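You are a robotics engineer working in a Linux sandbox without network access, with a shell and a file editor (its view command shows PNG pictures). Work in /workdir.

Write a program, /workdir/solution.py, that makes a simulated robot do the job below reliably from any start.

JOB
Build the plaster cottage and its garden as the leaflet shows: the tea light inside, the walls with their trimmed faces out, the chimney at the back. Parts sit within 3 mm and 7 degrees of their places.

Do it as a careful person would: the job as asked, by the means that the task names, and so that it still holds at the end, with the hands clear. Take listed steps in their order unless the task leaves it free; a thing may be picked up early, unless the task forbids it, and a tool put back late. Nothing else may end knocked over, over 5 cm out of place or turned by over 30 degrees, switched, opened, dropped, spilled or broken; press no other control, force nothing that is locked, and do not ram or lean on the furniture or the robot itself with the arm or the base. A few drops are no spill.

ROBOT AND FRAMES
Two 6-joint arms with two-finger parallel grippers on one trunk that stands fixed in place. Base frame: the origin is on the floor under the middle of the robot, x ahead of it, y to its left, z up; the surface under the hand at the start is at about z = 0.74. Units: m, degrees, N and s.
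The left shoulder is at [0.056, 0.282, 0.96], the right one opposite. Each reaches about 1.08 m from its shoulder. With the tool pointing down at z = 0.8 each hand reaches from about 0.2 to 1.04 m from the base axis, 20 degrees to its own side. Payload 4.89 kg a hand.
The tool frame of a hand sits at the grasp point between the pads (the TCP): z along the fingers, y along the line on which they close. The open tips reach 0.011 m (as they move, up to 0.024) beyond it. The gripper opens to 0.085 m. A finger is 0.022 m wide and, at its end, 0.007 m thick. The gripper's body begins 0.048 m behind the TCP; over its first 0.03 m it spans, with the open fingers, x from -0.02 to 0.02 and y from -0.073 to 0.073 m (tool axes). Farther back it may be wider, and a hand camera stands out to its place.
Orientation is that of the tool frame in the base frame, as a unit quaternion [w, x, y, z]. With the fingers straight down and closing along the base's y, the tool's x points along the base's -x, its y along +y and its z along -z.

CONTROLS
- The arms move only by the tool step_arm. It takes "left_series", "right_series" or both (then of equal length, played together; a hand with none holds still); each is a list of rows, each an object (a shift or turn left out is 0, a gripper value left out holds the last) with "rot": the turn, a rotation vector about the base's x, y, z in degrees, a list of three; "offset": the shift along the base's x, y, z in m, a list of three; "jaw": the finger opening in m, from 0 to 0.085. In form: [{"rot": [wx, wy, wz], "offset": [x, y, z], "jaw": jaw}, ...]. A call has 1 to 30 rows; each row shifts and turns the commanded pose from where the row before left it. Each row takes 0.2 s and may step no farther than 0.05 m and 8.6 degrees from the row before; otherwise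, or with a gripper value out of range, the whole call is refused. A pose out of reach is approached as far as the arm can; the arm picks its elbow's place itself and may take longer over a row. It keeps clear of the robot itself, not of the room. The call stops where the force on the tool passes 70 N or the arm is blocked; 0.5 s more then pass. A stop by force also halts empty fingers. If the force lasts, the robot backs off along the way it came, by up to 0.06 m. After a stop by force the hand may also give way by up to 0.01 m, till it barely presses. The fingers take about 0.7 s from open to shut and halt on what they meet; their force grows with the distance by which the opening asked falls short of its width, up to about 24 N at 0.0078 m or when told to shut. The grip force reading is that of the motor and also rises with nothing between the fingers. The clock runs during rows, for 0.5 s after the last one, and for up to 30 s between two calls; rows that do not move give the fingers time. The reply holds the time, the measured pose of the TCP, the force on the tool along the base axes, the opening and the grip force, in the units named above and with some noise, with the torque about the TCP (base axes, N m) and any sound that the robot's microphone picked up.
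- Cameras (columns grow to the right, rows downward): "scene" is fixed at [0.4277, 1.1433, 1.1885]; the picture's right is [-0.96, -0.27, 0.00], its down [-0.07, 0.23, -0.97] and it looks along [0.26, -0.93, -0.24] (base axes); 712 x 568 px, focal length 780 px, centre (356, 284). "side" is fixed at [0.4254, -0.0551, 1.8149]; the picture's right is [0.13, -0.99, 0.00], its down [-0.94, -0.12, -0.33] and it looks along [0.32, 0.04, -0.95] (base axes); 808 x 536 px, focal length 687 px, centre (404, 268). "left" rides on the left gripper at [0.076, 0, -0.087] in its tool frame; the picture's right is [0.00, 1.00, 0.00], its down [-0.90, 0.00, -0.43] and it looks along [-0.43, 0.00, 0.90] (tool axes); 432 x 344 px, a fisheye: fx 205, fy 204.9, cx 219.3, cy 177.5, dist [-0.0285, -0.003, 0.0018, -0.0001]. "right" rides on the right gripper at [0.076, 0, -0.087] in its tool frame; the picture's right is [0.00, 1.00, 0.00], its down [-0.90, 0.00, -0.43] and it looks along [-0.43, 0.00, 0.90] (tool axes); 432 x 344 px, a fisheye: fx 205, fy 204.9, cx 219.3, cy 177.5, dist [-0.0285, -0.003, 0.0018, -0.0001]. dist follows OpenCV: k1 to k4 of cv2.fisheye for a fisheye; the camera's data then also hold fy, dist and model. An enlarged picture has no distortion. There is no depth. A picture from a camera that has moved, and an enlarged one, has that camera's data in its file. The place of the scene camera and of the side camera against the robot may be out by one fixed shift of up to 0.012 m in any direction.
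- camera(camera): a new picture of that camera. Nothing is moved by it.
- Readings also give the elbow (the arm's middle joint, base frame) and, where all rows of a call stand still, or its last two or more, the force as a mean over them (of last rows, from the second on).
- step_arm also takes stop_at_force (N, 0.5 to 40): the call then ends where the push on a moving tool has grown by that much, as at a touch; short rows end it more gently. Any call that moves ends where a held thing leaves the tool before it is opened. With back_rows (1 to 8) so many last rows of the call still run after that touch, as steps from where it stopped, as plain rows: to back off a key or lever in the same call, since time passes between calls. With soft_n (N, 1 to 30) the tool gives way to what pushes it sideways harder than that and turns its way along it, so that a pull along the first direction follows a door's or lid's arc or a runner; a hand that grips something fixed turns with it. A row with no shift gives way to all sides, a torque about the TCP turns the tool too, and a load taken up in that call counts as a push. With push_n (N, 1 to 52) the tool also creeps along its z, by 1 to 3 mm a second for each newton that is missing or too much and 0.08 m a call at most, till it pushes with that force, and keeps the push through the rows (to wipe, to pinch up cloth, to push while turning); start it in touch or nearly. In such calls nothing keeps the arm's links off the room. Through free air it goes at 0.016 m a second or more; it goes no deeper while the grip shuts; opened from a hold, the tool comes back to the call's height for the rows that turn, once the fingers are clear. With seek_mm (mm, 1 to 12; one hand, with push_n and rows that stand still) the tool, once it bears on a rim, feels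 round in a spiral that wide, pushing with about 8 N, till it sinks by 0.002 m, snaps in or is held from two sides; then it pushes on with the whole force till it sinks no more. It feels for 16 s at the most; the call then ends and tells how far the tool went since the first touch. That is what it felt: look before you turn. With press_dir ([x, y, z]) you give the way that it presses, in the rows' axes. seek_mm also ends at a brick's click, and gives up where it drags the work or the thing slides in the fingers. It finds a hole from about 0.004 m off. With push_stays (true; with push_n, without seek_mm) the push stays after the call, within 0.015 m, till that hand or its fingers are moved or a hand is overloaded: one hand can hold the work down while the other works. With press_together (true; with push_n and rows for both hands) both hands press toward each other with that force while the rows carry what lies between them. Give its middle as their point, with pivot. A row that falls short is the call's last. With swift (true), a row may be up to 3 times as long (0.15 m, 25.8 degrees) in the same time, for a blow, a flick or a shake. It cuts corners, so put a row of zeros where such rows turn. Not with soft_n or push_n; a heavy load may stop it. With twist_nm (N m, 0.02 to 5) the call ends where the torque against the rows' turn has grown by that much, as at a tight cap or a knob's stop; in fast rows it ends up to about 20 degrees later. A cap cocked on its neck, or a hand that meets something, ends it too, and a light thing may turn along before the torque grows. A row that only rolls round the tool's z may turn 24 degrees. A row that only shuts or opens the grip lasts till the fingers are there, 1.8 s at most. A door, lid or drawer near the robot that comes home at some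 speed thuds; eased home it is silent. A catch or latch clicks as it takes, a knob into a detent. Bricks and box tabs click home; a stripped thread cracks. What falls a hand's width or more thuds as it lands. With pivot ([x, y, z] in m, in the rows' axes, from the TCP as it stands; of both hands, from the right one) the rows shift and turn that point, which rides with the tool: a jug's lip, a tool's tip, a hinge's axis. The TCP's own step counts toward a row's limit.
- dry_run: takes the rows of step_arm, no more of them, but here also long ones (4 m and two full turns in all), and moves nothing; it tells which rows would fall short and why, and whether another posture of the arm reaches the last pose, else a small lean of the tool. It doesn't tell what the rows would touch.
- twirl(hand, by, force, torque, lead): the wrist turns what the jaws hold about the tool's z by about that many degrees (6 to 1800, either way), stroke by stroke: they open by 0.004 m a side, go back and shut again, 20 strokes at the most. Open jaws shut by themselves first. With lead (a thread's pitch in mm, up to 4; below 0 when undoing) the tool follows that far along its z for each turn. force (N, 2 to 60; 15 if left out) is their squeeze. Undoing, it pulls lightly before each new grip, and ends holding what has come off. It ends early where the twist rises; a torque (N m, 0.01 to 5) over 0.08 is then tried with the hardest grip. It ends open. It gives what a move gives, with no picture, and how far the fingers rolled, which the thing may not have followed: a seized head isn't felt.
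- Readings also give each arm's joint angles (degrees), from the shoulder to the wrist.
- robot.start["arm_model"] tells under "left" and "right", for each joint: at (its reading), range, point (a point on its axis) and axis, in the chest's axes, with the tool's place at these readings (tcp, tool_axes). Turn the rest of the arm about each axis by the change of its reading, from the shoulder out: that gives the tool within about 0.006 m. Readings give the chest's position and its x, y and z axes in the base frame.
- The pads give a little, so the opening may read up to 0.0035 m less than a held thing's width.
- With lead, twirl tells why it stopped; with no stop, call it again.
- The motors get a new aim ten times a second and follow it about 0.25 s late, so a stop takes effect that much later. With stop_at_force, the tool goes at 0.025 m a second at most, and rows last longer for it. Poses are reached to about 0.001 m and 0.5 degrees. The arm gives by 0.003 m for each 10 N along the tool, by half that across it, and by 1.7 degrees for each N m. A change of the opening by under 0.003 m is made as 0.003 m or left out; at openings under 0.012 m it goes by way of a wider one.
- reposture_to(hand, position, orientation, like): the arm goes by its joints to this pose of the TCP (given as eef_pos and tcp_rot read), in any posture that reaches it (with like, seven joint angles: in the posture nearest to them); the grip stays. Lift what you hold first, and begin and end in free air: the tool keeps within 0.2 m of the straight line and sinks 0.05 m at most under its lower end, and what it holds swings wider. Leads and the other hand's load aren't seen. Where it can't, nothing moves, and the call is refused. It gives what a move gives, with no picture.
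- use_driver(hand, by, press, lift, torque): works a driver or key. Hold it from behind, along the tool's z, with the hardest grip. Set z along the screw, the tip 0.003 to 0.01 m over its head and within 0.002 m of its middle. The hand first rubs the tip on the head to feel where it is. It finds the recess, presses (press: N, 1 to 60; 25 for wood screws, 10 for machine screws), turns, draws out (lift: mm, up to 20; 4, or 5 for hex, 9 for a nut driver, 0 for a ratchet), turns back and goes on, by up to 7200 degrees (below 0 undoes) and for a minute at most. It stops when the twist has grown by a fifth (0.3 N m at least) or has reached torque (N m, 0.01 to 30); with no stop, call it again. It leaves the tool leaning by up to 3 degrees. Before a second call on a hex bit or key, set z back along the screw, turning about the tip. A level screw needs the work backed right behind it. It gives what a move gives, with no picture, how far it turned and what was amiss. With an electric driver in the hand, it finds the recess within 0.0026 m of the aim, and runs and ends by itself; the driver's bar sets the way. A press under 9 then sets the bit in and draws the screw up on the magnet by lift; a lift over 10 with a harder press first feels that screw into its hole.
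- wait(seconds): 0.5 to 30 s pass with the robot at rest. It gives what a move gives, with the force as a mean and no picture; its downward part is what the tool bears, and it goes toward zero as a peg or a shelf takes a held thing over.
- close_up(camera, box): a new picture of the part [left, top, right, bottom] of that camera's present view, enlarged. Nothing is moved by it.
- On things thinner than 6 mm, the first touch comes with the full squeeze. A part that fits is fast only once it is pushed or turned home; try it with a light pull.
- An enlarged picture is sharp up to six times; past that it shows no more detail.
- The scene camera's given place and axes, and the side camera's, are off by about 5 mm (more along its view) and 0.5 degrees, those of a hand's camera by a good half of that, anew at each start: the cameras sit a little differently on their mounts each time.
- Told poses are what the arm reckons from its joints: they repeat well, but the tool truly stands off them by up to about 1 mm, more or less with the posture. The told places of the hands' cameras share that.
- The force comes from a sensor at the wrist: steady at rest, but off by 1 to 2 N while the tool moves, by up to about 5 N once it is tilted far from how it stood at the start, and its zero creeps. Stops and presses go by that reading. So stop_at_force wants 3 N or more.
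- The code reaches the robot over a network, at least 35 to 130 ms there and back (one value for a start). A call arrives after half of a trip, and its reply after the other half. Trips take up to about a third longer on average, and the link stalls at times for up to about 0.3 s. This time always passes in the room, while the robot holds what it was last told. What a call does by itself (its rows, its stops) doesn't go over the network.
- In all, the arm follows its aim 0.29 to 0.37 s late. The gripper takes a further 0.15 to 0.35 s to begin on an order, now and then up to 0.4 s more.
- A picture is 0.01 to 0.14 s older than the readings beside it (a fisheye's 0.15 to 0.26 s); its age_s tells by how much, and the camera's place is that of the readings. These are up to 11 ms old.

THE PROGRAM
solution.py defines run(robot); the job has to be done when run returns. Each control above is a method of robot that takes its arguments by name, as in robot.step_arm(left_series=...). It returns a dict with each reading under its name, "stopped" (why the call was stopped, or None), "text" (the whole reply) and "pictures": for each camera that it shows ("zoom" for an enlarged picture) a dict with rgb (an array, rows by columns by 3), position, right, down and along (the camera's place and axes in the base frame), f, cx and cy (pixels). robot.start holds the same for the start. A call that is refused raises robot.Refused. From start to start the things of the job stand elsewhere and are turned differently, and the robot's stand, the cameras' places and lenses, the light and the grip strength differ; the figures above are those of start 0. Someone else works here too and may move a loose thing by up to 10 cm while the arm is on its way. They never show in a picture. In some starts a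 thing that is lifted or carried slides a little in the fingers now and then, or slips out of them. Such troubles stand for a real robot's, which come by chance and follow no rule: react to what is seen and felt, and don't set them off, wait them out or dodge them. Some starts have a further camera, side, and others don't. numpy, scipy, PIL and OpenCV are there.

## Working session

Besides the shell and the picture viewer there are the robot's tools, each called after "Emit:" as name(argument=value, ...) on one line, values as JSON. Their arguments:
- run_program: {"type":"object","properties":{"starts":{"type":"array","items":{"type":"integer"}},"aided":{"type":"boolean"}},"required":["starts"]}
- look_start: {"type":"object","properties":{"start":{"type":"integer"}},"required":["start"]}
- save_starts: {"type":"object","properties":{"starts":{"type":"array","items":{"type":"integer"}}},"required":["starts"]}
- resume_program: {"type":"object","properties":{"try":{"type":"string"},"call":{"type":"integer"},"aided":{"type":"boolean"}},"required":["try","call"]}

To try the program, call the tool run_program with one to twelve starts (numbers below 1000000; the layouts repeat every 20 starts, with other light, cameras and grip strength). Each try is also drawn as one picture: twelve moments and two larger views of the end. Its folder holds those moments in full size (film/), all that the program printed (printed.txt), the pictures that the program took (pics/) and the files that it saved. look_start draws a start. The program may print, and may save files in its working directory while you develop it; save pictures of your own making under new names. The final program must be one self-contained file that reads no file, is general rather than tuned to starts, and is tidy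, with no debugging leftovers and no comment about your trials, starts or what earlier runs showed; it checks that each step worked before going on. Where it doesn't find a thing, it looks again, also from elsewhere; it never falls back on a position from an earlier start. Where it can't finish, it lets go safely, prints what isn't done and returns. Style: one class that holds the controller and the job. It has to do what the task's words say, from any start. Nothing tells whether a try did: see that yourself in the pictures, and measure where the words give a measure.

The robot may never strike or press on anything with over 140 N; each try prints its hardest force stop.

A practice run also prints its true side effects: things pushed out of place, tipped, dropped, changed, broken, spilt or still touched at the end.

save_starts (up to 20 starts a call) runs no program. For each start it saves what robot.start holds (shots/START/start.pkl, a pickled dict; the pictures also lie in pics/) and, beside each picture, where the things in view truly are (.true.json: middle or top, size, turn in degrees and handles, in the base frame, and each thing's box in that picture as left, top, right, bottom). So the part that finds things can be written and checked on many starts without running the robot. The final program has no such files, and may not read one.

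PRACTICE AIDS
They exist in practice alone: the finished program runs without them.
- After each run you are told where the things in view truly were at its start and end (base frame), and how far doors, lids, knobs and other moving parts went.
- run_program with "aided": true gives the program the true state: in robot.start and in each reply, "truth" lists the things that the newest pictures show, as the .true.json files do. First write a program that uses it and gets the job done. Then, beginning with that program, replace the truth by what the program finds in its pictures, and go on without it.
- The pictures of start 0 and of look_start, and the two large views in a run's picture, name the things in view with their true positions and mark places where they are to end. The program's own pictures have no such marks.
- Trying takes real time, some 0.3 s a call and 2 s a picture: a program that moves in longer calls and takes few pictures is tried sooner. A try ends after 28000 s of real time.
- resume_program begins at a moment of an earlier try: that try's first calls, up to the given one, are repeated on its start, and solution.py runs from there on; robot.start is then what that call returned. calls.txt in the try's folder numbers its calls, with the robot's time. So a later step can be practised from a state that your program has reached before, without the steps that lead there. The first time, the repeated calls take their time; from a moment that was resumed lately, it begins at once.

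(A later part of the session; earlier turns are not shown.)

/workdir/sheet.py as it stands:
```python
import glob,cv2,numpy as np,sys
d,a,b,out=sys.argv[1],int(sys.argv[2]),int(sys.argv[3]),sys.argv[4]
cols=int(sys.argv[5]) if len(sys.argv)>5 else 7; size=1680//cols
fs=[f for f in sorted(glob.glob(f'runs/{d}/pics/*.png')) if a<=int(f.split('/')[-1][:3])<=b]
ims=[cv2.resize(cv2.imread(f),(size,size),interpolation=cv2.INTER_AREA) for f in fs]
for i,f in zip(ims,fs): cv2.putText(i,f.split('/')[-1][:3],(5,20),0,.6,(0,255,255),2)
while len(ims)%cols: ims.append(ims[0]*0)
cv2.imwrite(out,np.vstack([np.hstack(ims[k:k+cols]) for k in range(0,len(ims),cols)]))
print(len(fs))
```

```bash
cd /workdir && cat > tmp/e057.txt <<'E'
173: garden base middle [0.788, -0.072, 0.748], turned 118.0 degrees; door gable middle [0.799, -0.066, 0.798], turned 118.0 degrees; heart gable middle [0.726, -0.103, 0.798], turned -62.0 degrees; window wall middle [0.747, -0.054, 0.776], turned -152.0 degrees; picket fence middle [0.826, 0.006, 0.768], turned 117.0 degrees; window wall middle [0.78, -0.116, 0.776], turned 29.0 degrees; picket fence middle [0.873, -0.086, 0.768], turned 117.0 degrees; cottage roof middle [0.764, -0.084, 0.835], turned 117.0 degrees; chimney middle [0.733, -0.099, 0.879], turned 28.0 degrees; battery tea light middle [0.763, -0.084, 0.765], turned -54.0 degrees; garden tree middle [0.782, -0.172, 0.78], turned -87.0 degrees; garden tree middle [0.702, -0.019, 0.78], turned -128.0 degrees; toadstool middle [0.844, -0.132, 0.766], turned 152.0 degrees; pond frog middle [0.769, 0.007, 0.758], turned 115.0 degrees
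175: garden base middle [0.82, -0.072, 0.748], turned -87.0 degrees; door gable middle [0.808, -0.072, 0.797], turned -87.0 degrees; heart gable middle [0.888, -0.068, 0.797], turned 94.0 degrees; window wall middle [0.846, -0.035, 0.776], turned -176.0 degrees; picket fence middle [0.753, -0.129, 0.768], turned -87.0 degrees; window wall middle [0.851, -0.105, 0.776], turned 3.0 degrees; picket fence middle [0.748, -0.024, 0.768], turned -87.0 degrees; cottage roof middle [0.849, -0.07, 0.835], turned -87.0 degrees; chimney middle [0.883, -0.067, 0.879], turned 93.0 degrees; battery tea light middle [0.848, -0.07, 0.765], turned 61.0 degrees; garden tree middle [0.868, 0.018, 0.78], turned -100.0 degrees; garden tree middle [0.878, -0.155, 0.78], turned -102.0 degrees; toadstool middle [0.793, 0.007, 0.766], turned -74.0 degrees; pond frog middle [0.807, -0.15, 0.758], turned -89.0 degrees
176: garden base middle [0.776, -0.105, 0.748], turned -90.0 degrees; door gable middle [0.763, -0.105, 0.797], turned -90.0 degrees; heart gable middle [0.844, -0.105, 0.797], turned 90.0 degrees; window wall middle [0.804, -0.07, 0.776], turned 180.0 degrees; picket fence middle [0.706, -0.157, 0.768], turned -90.0 degrees; window wall middle [0.803, -0.14, 0.776], turned 0.0 degrees; picket fence middle [0.706, -0.054, 0.768], turned -90.0 degrees; cottage roof middle [0.803, -0.105, 0.835], turned -90.0 degrees; chimney middle [0.838, -0.105, 0.878], turned 179.0 degrees; battery tea light middle [0.803, -0.104, 0.765], turned 80.0 degrees; garden tree middle [0.828, -0.018, 0.78], turned -160.0 degrees; garden tree middle [0.828, -0.191, 0.78], turned -7.0 degrees; toadstool middle [0.754, -0.024, 0.766], turned 174.0 degrees; pond frog middle [0.757, -0.182, 0.758], turned -91.0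 degrees
177: garden base middle [0.692, -0.237, 0.748], turned -84.0 degrees; door gable middle [0.68, -0.238, 0.797], turned -83.0 degrees; heart gable middle [0.759, -0.228, 0.797], turned 97.0 degrees; window wall middle [0.716, -0.198, 0.776], turned -174.0 degrees; picket fence middle [0.616, -0.193, 0.768], turned -83.0 degrees; window wall middle [0.724, -0.268, 0.776], turned 7.0 degrees; picket fence middle [0.628, -0.297, 0.768], turned -84.0 degrees; cottage roof middle [0.719, -0.233, 0.835], turned -84.0 degrees; chimney middle [0.753, -0.229, 0.878], turned -173.0 degrees; battery tea light middle [0.72, -0.233, 0.765], turned -112.0 degrees; garden tree middle [0.753, -0.316, 0.78], turned 1.0 degrees; garden tree middle [0.734, -0.146, 0.78], turned -23.0 degrees; toadstool middle [0.661, -0.159, 0.766], turned 75.0 degrees; pond frog middle [0.682, -0.316, 0.758], turned -86.0 degrees
178: garden base middle [0.759, -0.101, 0.748], turned 89.0 degrees; door gable middle [0.771, -0.101, 0.797], turned 89.0 degrees; heart gable middle [0.691, -0.099, 0.797], turned -91.0 degrees; window wall middle [0.731, -0.066, 0.776], turned 179.0 degrees; picket fence middle [0.83, -0.049, 0.768], turned 89.0 degrees; window wall middle [0.73, -0.135, 0.776], turned -1.0 degrees; picket fence middle [0.828, -0.153, 0.768], turned 89.0 degrees; cottage roof middle [0.731, -0.1, 0.835], turned 89.0 degrees; chimney middle [0.698, -0.1, 0.879], turned 179.0 degrees; battery tea light middle [0.731, -0.099, 0.765], turned -150.0 degrees; garden tree middle [0.706, -0.186, 0.78], turned -115.0 degrees; garden tree middle [0.708, -0.013, 0.78], turned 95.0 degrees; toadstool middle [0.78, -0.181, 0.766], turned -134.0 degrees; pond frog middle [0.78, -0.022, 0.758], turned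 87.0 degrees
179: garden base middle [0.774, -0.2, 0.748], turned -10.0 degrees; door gable middle [0.773, -0.213, 0.797], turned -9.0 degrees; heart gable middle [0.786, -0.133, 0.797], turned 171.0 degrees; window wall middle [0.814, -0.178, 0.776], turned 81.0 degrees; picket fence middle [0.813, -0.278, 0.768], turned -9.0 degrees; window wall middle [0.745, -0.168, 0.776], turned -99.0 degrees; picket fence middle [0.712, -0.261, 0.768], turned -9.0 degrees; cottage roof middle [0.779, -0.173, 0.834], turned -9.0 degrees; chimney middle [0.785, -0.14, 0.878], turned 81.0 degrees; battery tea light middle [0.778, -0.173, 0.765], turned -128.0 degrees; garden tree middle [0.867, -0.164, 0.78], turned -132.0 degrees; garden tree middle [0.698, -0.135, 0.78], turned 1.0 degrees; toadstool middle [0.692, -0.209, 0.766], turned 87.0 degrees; pond frog middle [0.848, -0.233, 0.758], turned -11.0 degrees
180: garden base middle [0.825, -0.091, 0.748], turned -87.0 degrees; door gable middle [0.812, -0.092, 0.797], turned -88.0 degrees; heart gable middle [0.892, -0.089, 0.797], turned 92.0 degrees; window wall middle [0.851, -0.056, 0.776], turned -177.0 degrees; picket fence middle [0.756, -0.147, 0.768], turned -87.0 degrees; window wall middle [0.853, -0.125, 0.776], turned 2.0 degrees; picket fence middle [0.752, -0.043, 0.768], turned -87.0 degrees; cottage roof middle [0.852, -0.09, 0.834], turned -88.0 degrees; chimney middle [0.886, -0.089, 0.878], turned 93.0 degrees; battery tea light middle [0.852, -0.09, 0.765], turned -153.0 degrees; garden tree middle [0.88, -0.175, 0.78], turned 111.0 degrees; garden tree middle [0.873, -0.003, 0.78], turned -55.0 degrees; toadstool middle [0.799, -0.013, 0.766], turned -123.0 degrees; pond frog middle [0.809, -0.171, 0.758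], turned -89.0 degrees
181: garden base middle [0.867, -0.184, 0.748], turned 95.0 degrees; door gable middle [0.88, -0.183, 0.797], turned 95.0 degrees; heart gable middle [0.799, -0.191, 0.797], turned -85.0 degrees; window wall middle [0.836, -0.152, 0.776], turned -175.0 degrees; picket fence middle [0.932, -0.126, 0.768], turned 95.0 degrees; window wall middle [0.842, -0.222, 0.776], turned 5.0 degrees; picket fence middle [0.941, -0.229, 0.768], turned 95.0 degrees; cottage roof middle [0.839, -0.187, 0.834], turned 95.0 degrees; chimney middle [0.806, -0.191, 0.878], turned -85.0 degrees; battery tea light middle [0.839, -0.186, 0.765], turned -141.0 degrees; garden tree middle [0.823, -0.274, 0.78], turned -93.0 degrees; garden tree middle [0.807, -0.103, 0.78], turned 110.0 degrees; toadstool middle [0.896, -0.261, 0.766], turned -93.0 degrees; pond frog middle [0.879, -0.104, 0.758], turned 93.0 degrees
182: garden base middle [0.755, -0.179, 0.748], turned -77.0 degrees; door gable middle [0.743, -0.181, 0.797], turned -77.0 degrees; heart gable middle [0.822, -0.163, 0.797], turned 103.0 degrees; window wall middle [0.775, -0.138, 0.776], turned -167.0 degrees; picket fence middle [0.676, -0.144, 0.768], turned -77.0 degrees; window wall middle [0.791, -0.206, 0.776], turned 13.0 degrees; picket fence middle [0.699, -0.246, 0.768], turned -77.0 degrees; cottage roof middle [0.783, -0.172, 0.834], turned -77.0 degrees; chimney middle [0.815, -0.164, 0.878], turned 13.0 degrees; battery tea light middle [0.782, -0.172, 0.765], turned -58.0 degrees; garden tree middle [0.787, -0.083, 0.78], turned 41.0 degrees; garden tree middle [0.826, -0.251, 0.78], turned -178.0 degrees; toadstool middle [0.716, -0.105, 0.766], turned 179.0 degrees; pond frog middle [0.756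, -0.259, 0.758], turned -79.0 degrees
190: garden base middle [0.832, -0.211, 0.748], turned -91.0 degrees; door gable middle [0.82, -0.21, 0.797], turned -91.0 degrees; heart gable middle [0.9, -0.211, 0.797], turned 89.0 degrees; window wall middle [0.86, -0.246, 0.776], turned -1.0 degrees; picket fence middle [0.762, -0.262, 0.768], turned -90.0 degrees; window wall middle [0.861, -0.175, 0.776], turned 179.0 degrees; picket fence middle [0.763, -0.157, 0.768], turned -90.0 degrees; cottage roof middle [0.861, -0.21, 0.834], turned -91.0 degrees; chimney middle [0.894, -0.21, 0.878], turned -91.0 degrees; battery tea light middle [0.86, -0.211, 0.765], turned 170.0 degrees; garden tree middle [0.883, -0.298, 0.78], turned 21.0 degrees; garden tree middle [0.885, -0.125, 0.78], turned -168.0 degrees; toadstool middle [0.811, -0.13, 0.766], turned -27.0 degrees; pond frog middle [0.812, -0.289, 0.758], turned -93.0 degrees
E
python3 meas.py tmp/e057.txt; cmp solution.py runs/057_start190/solution.py && cmp solution.py runs/056_start163/solution.py && echo unchanged; python3 sheet.py 057_start181 205 290 m.png; python3 sheet.py 057_start182 330 445 m2.png
```

```text
173 worst shift as rounded back gable 2.3 mm | within rounding back gable 1.9 mm | worst turn frog 3 deg
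175 worst shift as rounded frog 2.3 mm | within rounding right fence 1.6 mm | worst turn frog 2 deg
176 worst shift as rounded tea light 1.5 mm | within rounding frog 1.3 mm | worst turn frog 1 deg
177 worst shift as rounded back gable 2.0 mm | within rounding chimney 1.0 mm | worst turn frog 2 deg
178 worst shift as rounded tea light 1.6 mm | within rounding tea light 1.2 mm | worst turn frog 2 deg
179 worst shift as rounded left fence 1.8 mm | within rounding right fence 1.3 mm | worst turn right wall 1 deg
180 worst shift as rounded right fence 1.9 mm | within rounding right wall 1.0 mm | worst turn frog 2 deg
181 worst shift as rounded chimney 1.9 mm | within rounding chimney 1.5 mm | worst turn frog 2 deg
182 worst shift as rounded frog 2.2 mm | within rounding frog 1.4 mm | worst turn frog 2 deg
190 worst shift as rounded chimney 2.2 mm | within rounding roof 1.3 mm | worst turn frog 2 deg
unchanged
25
29
```

View /workdir/m.png

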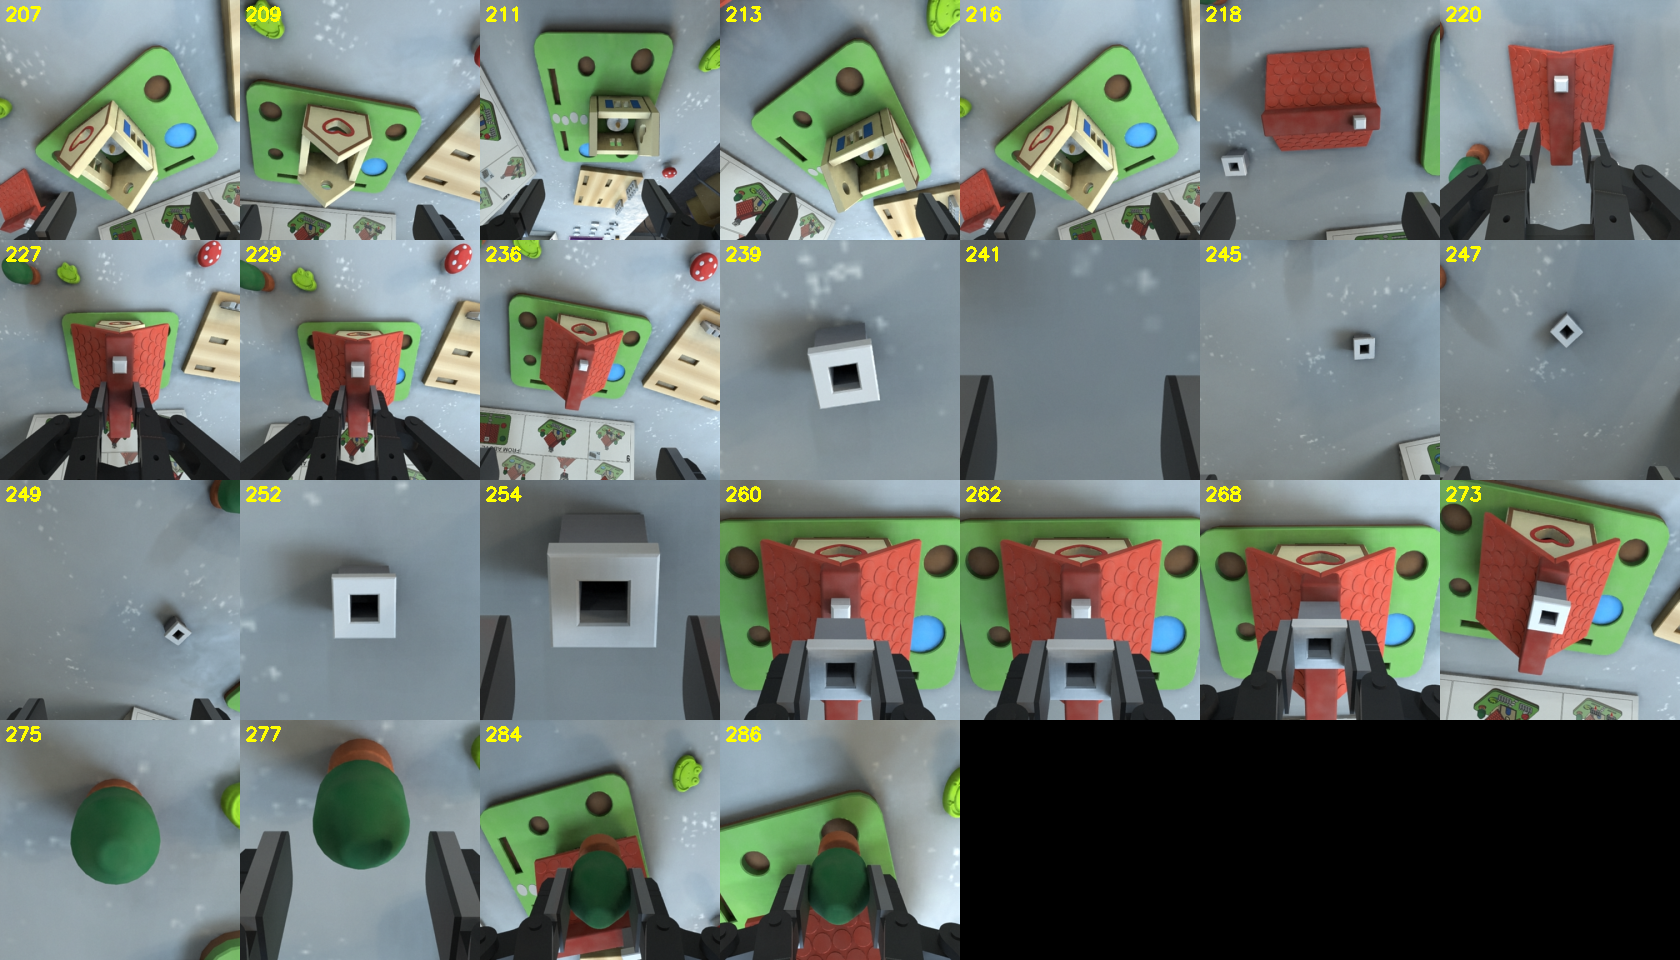

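View /workdir/m2.png

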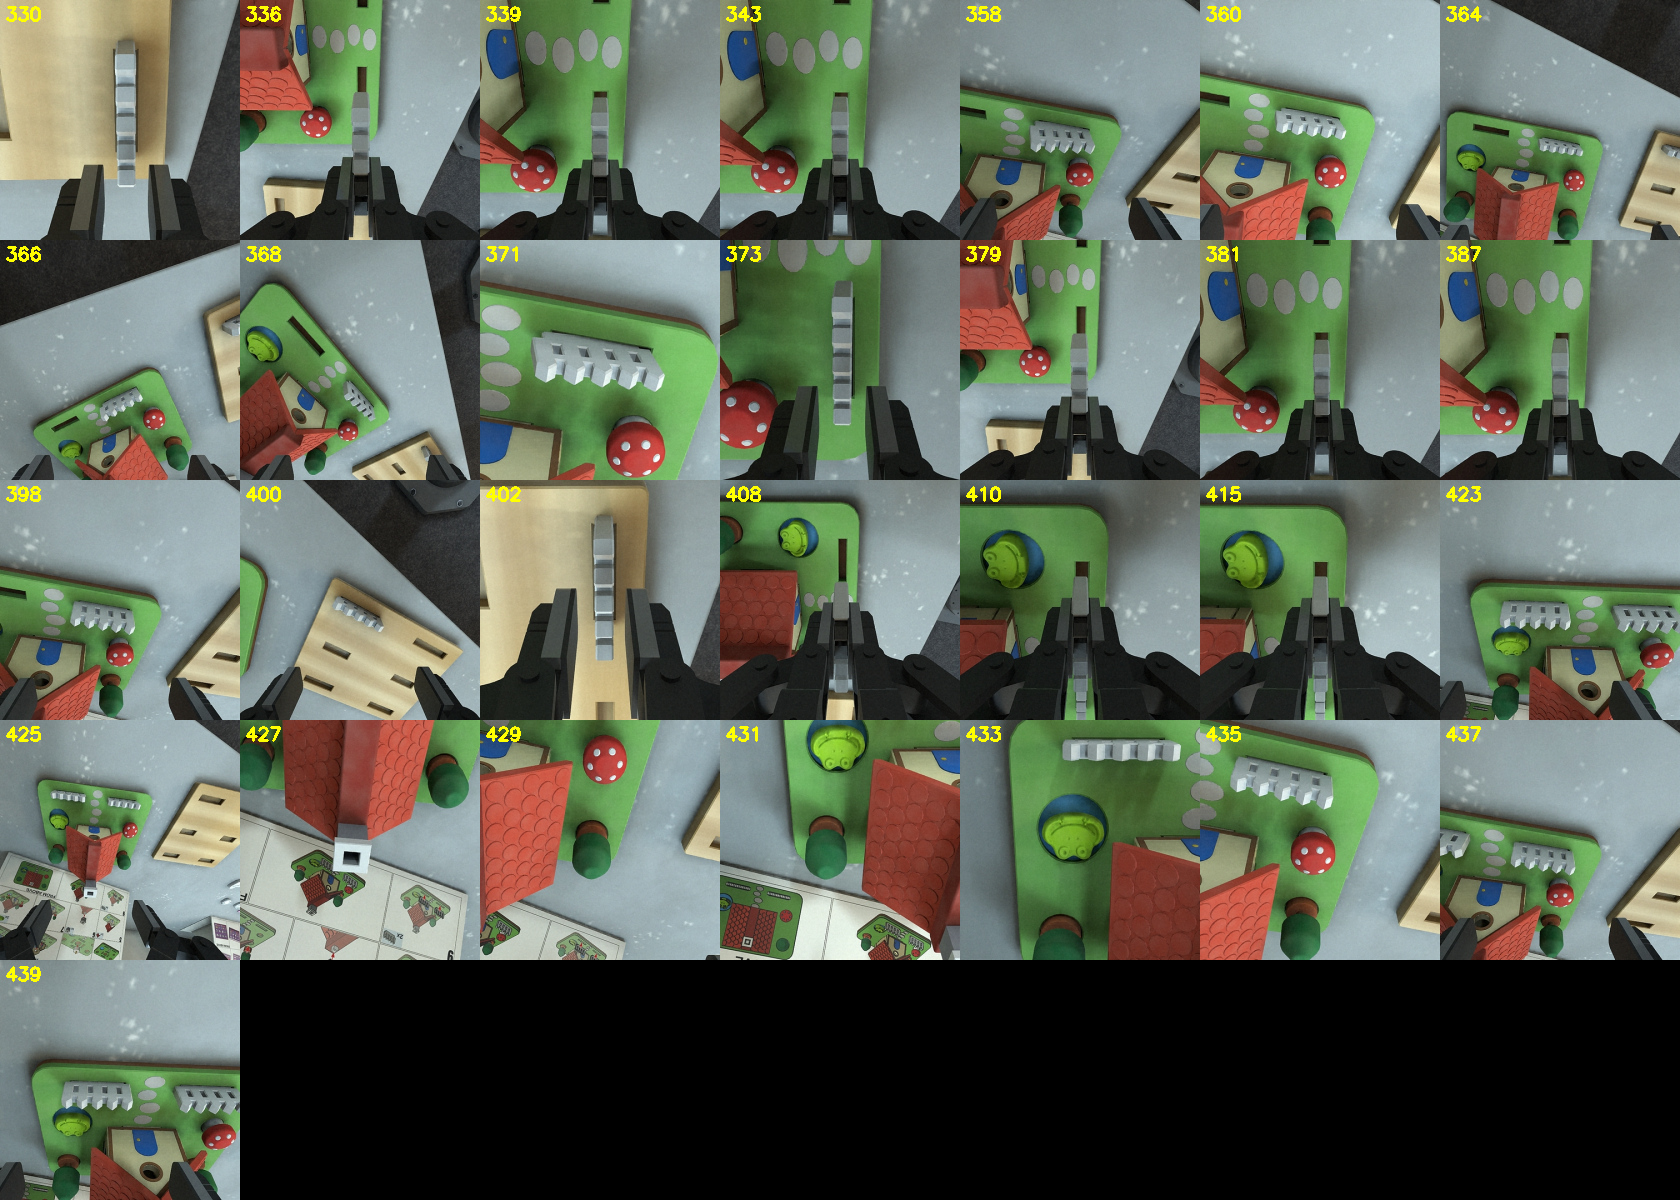

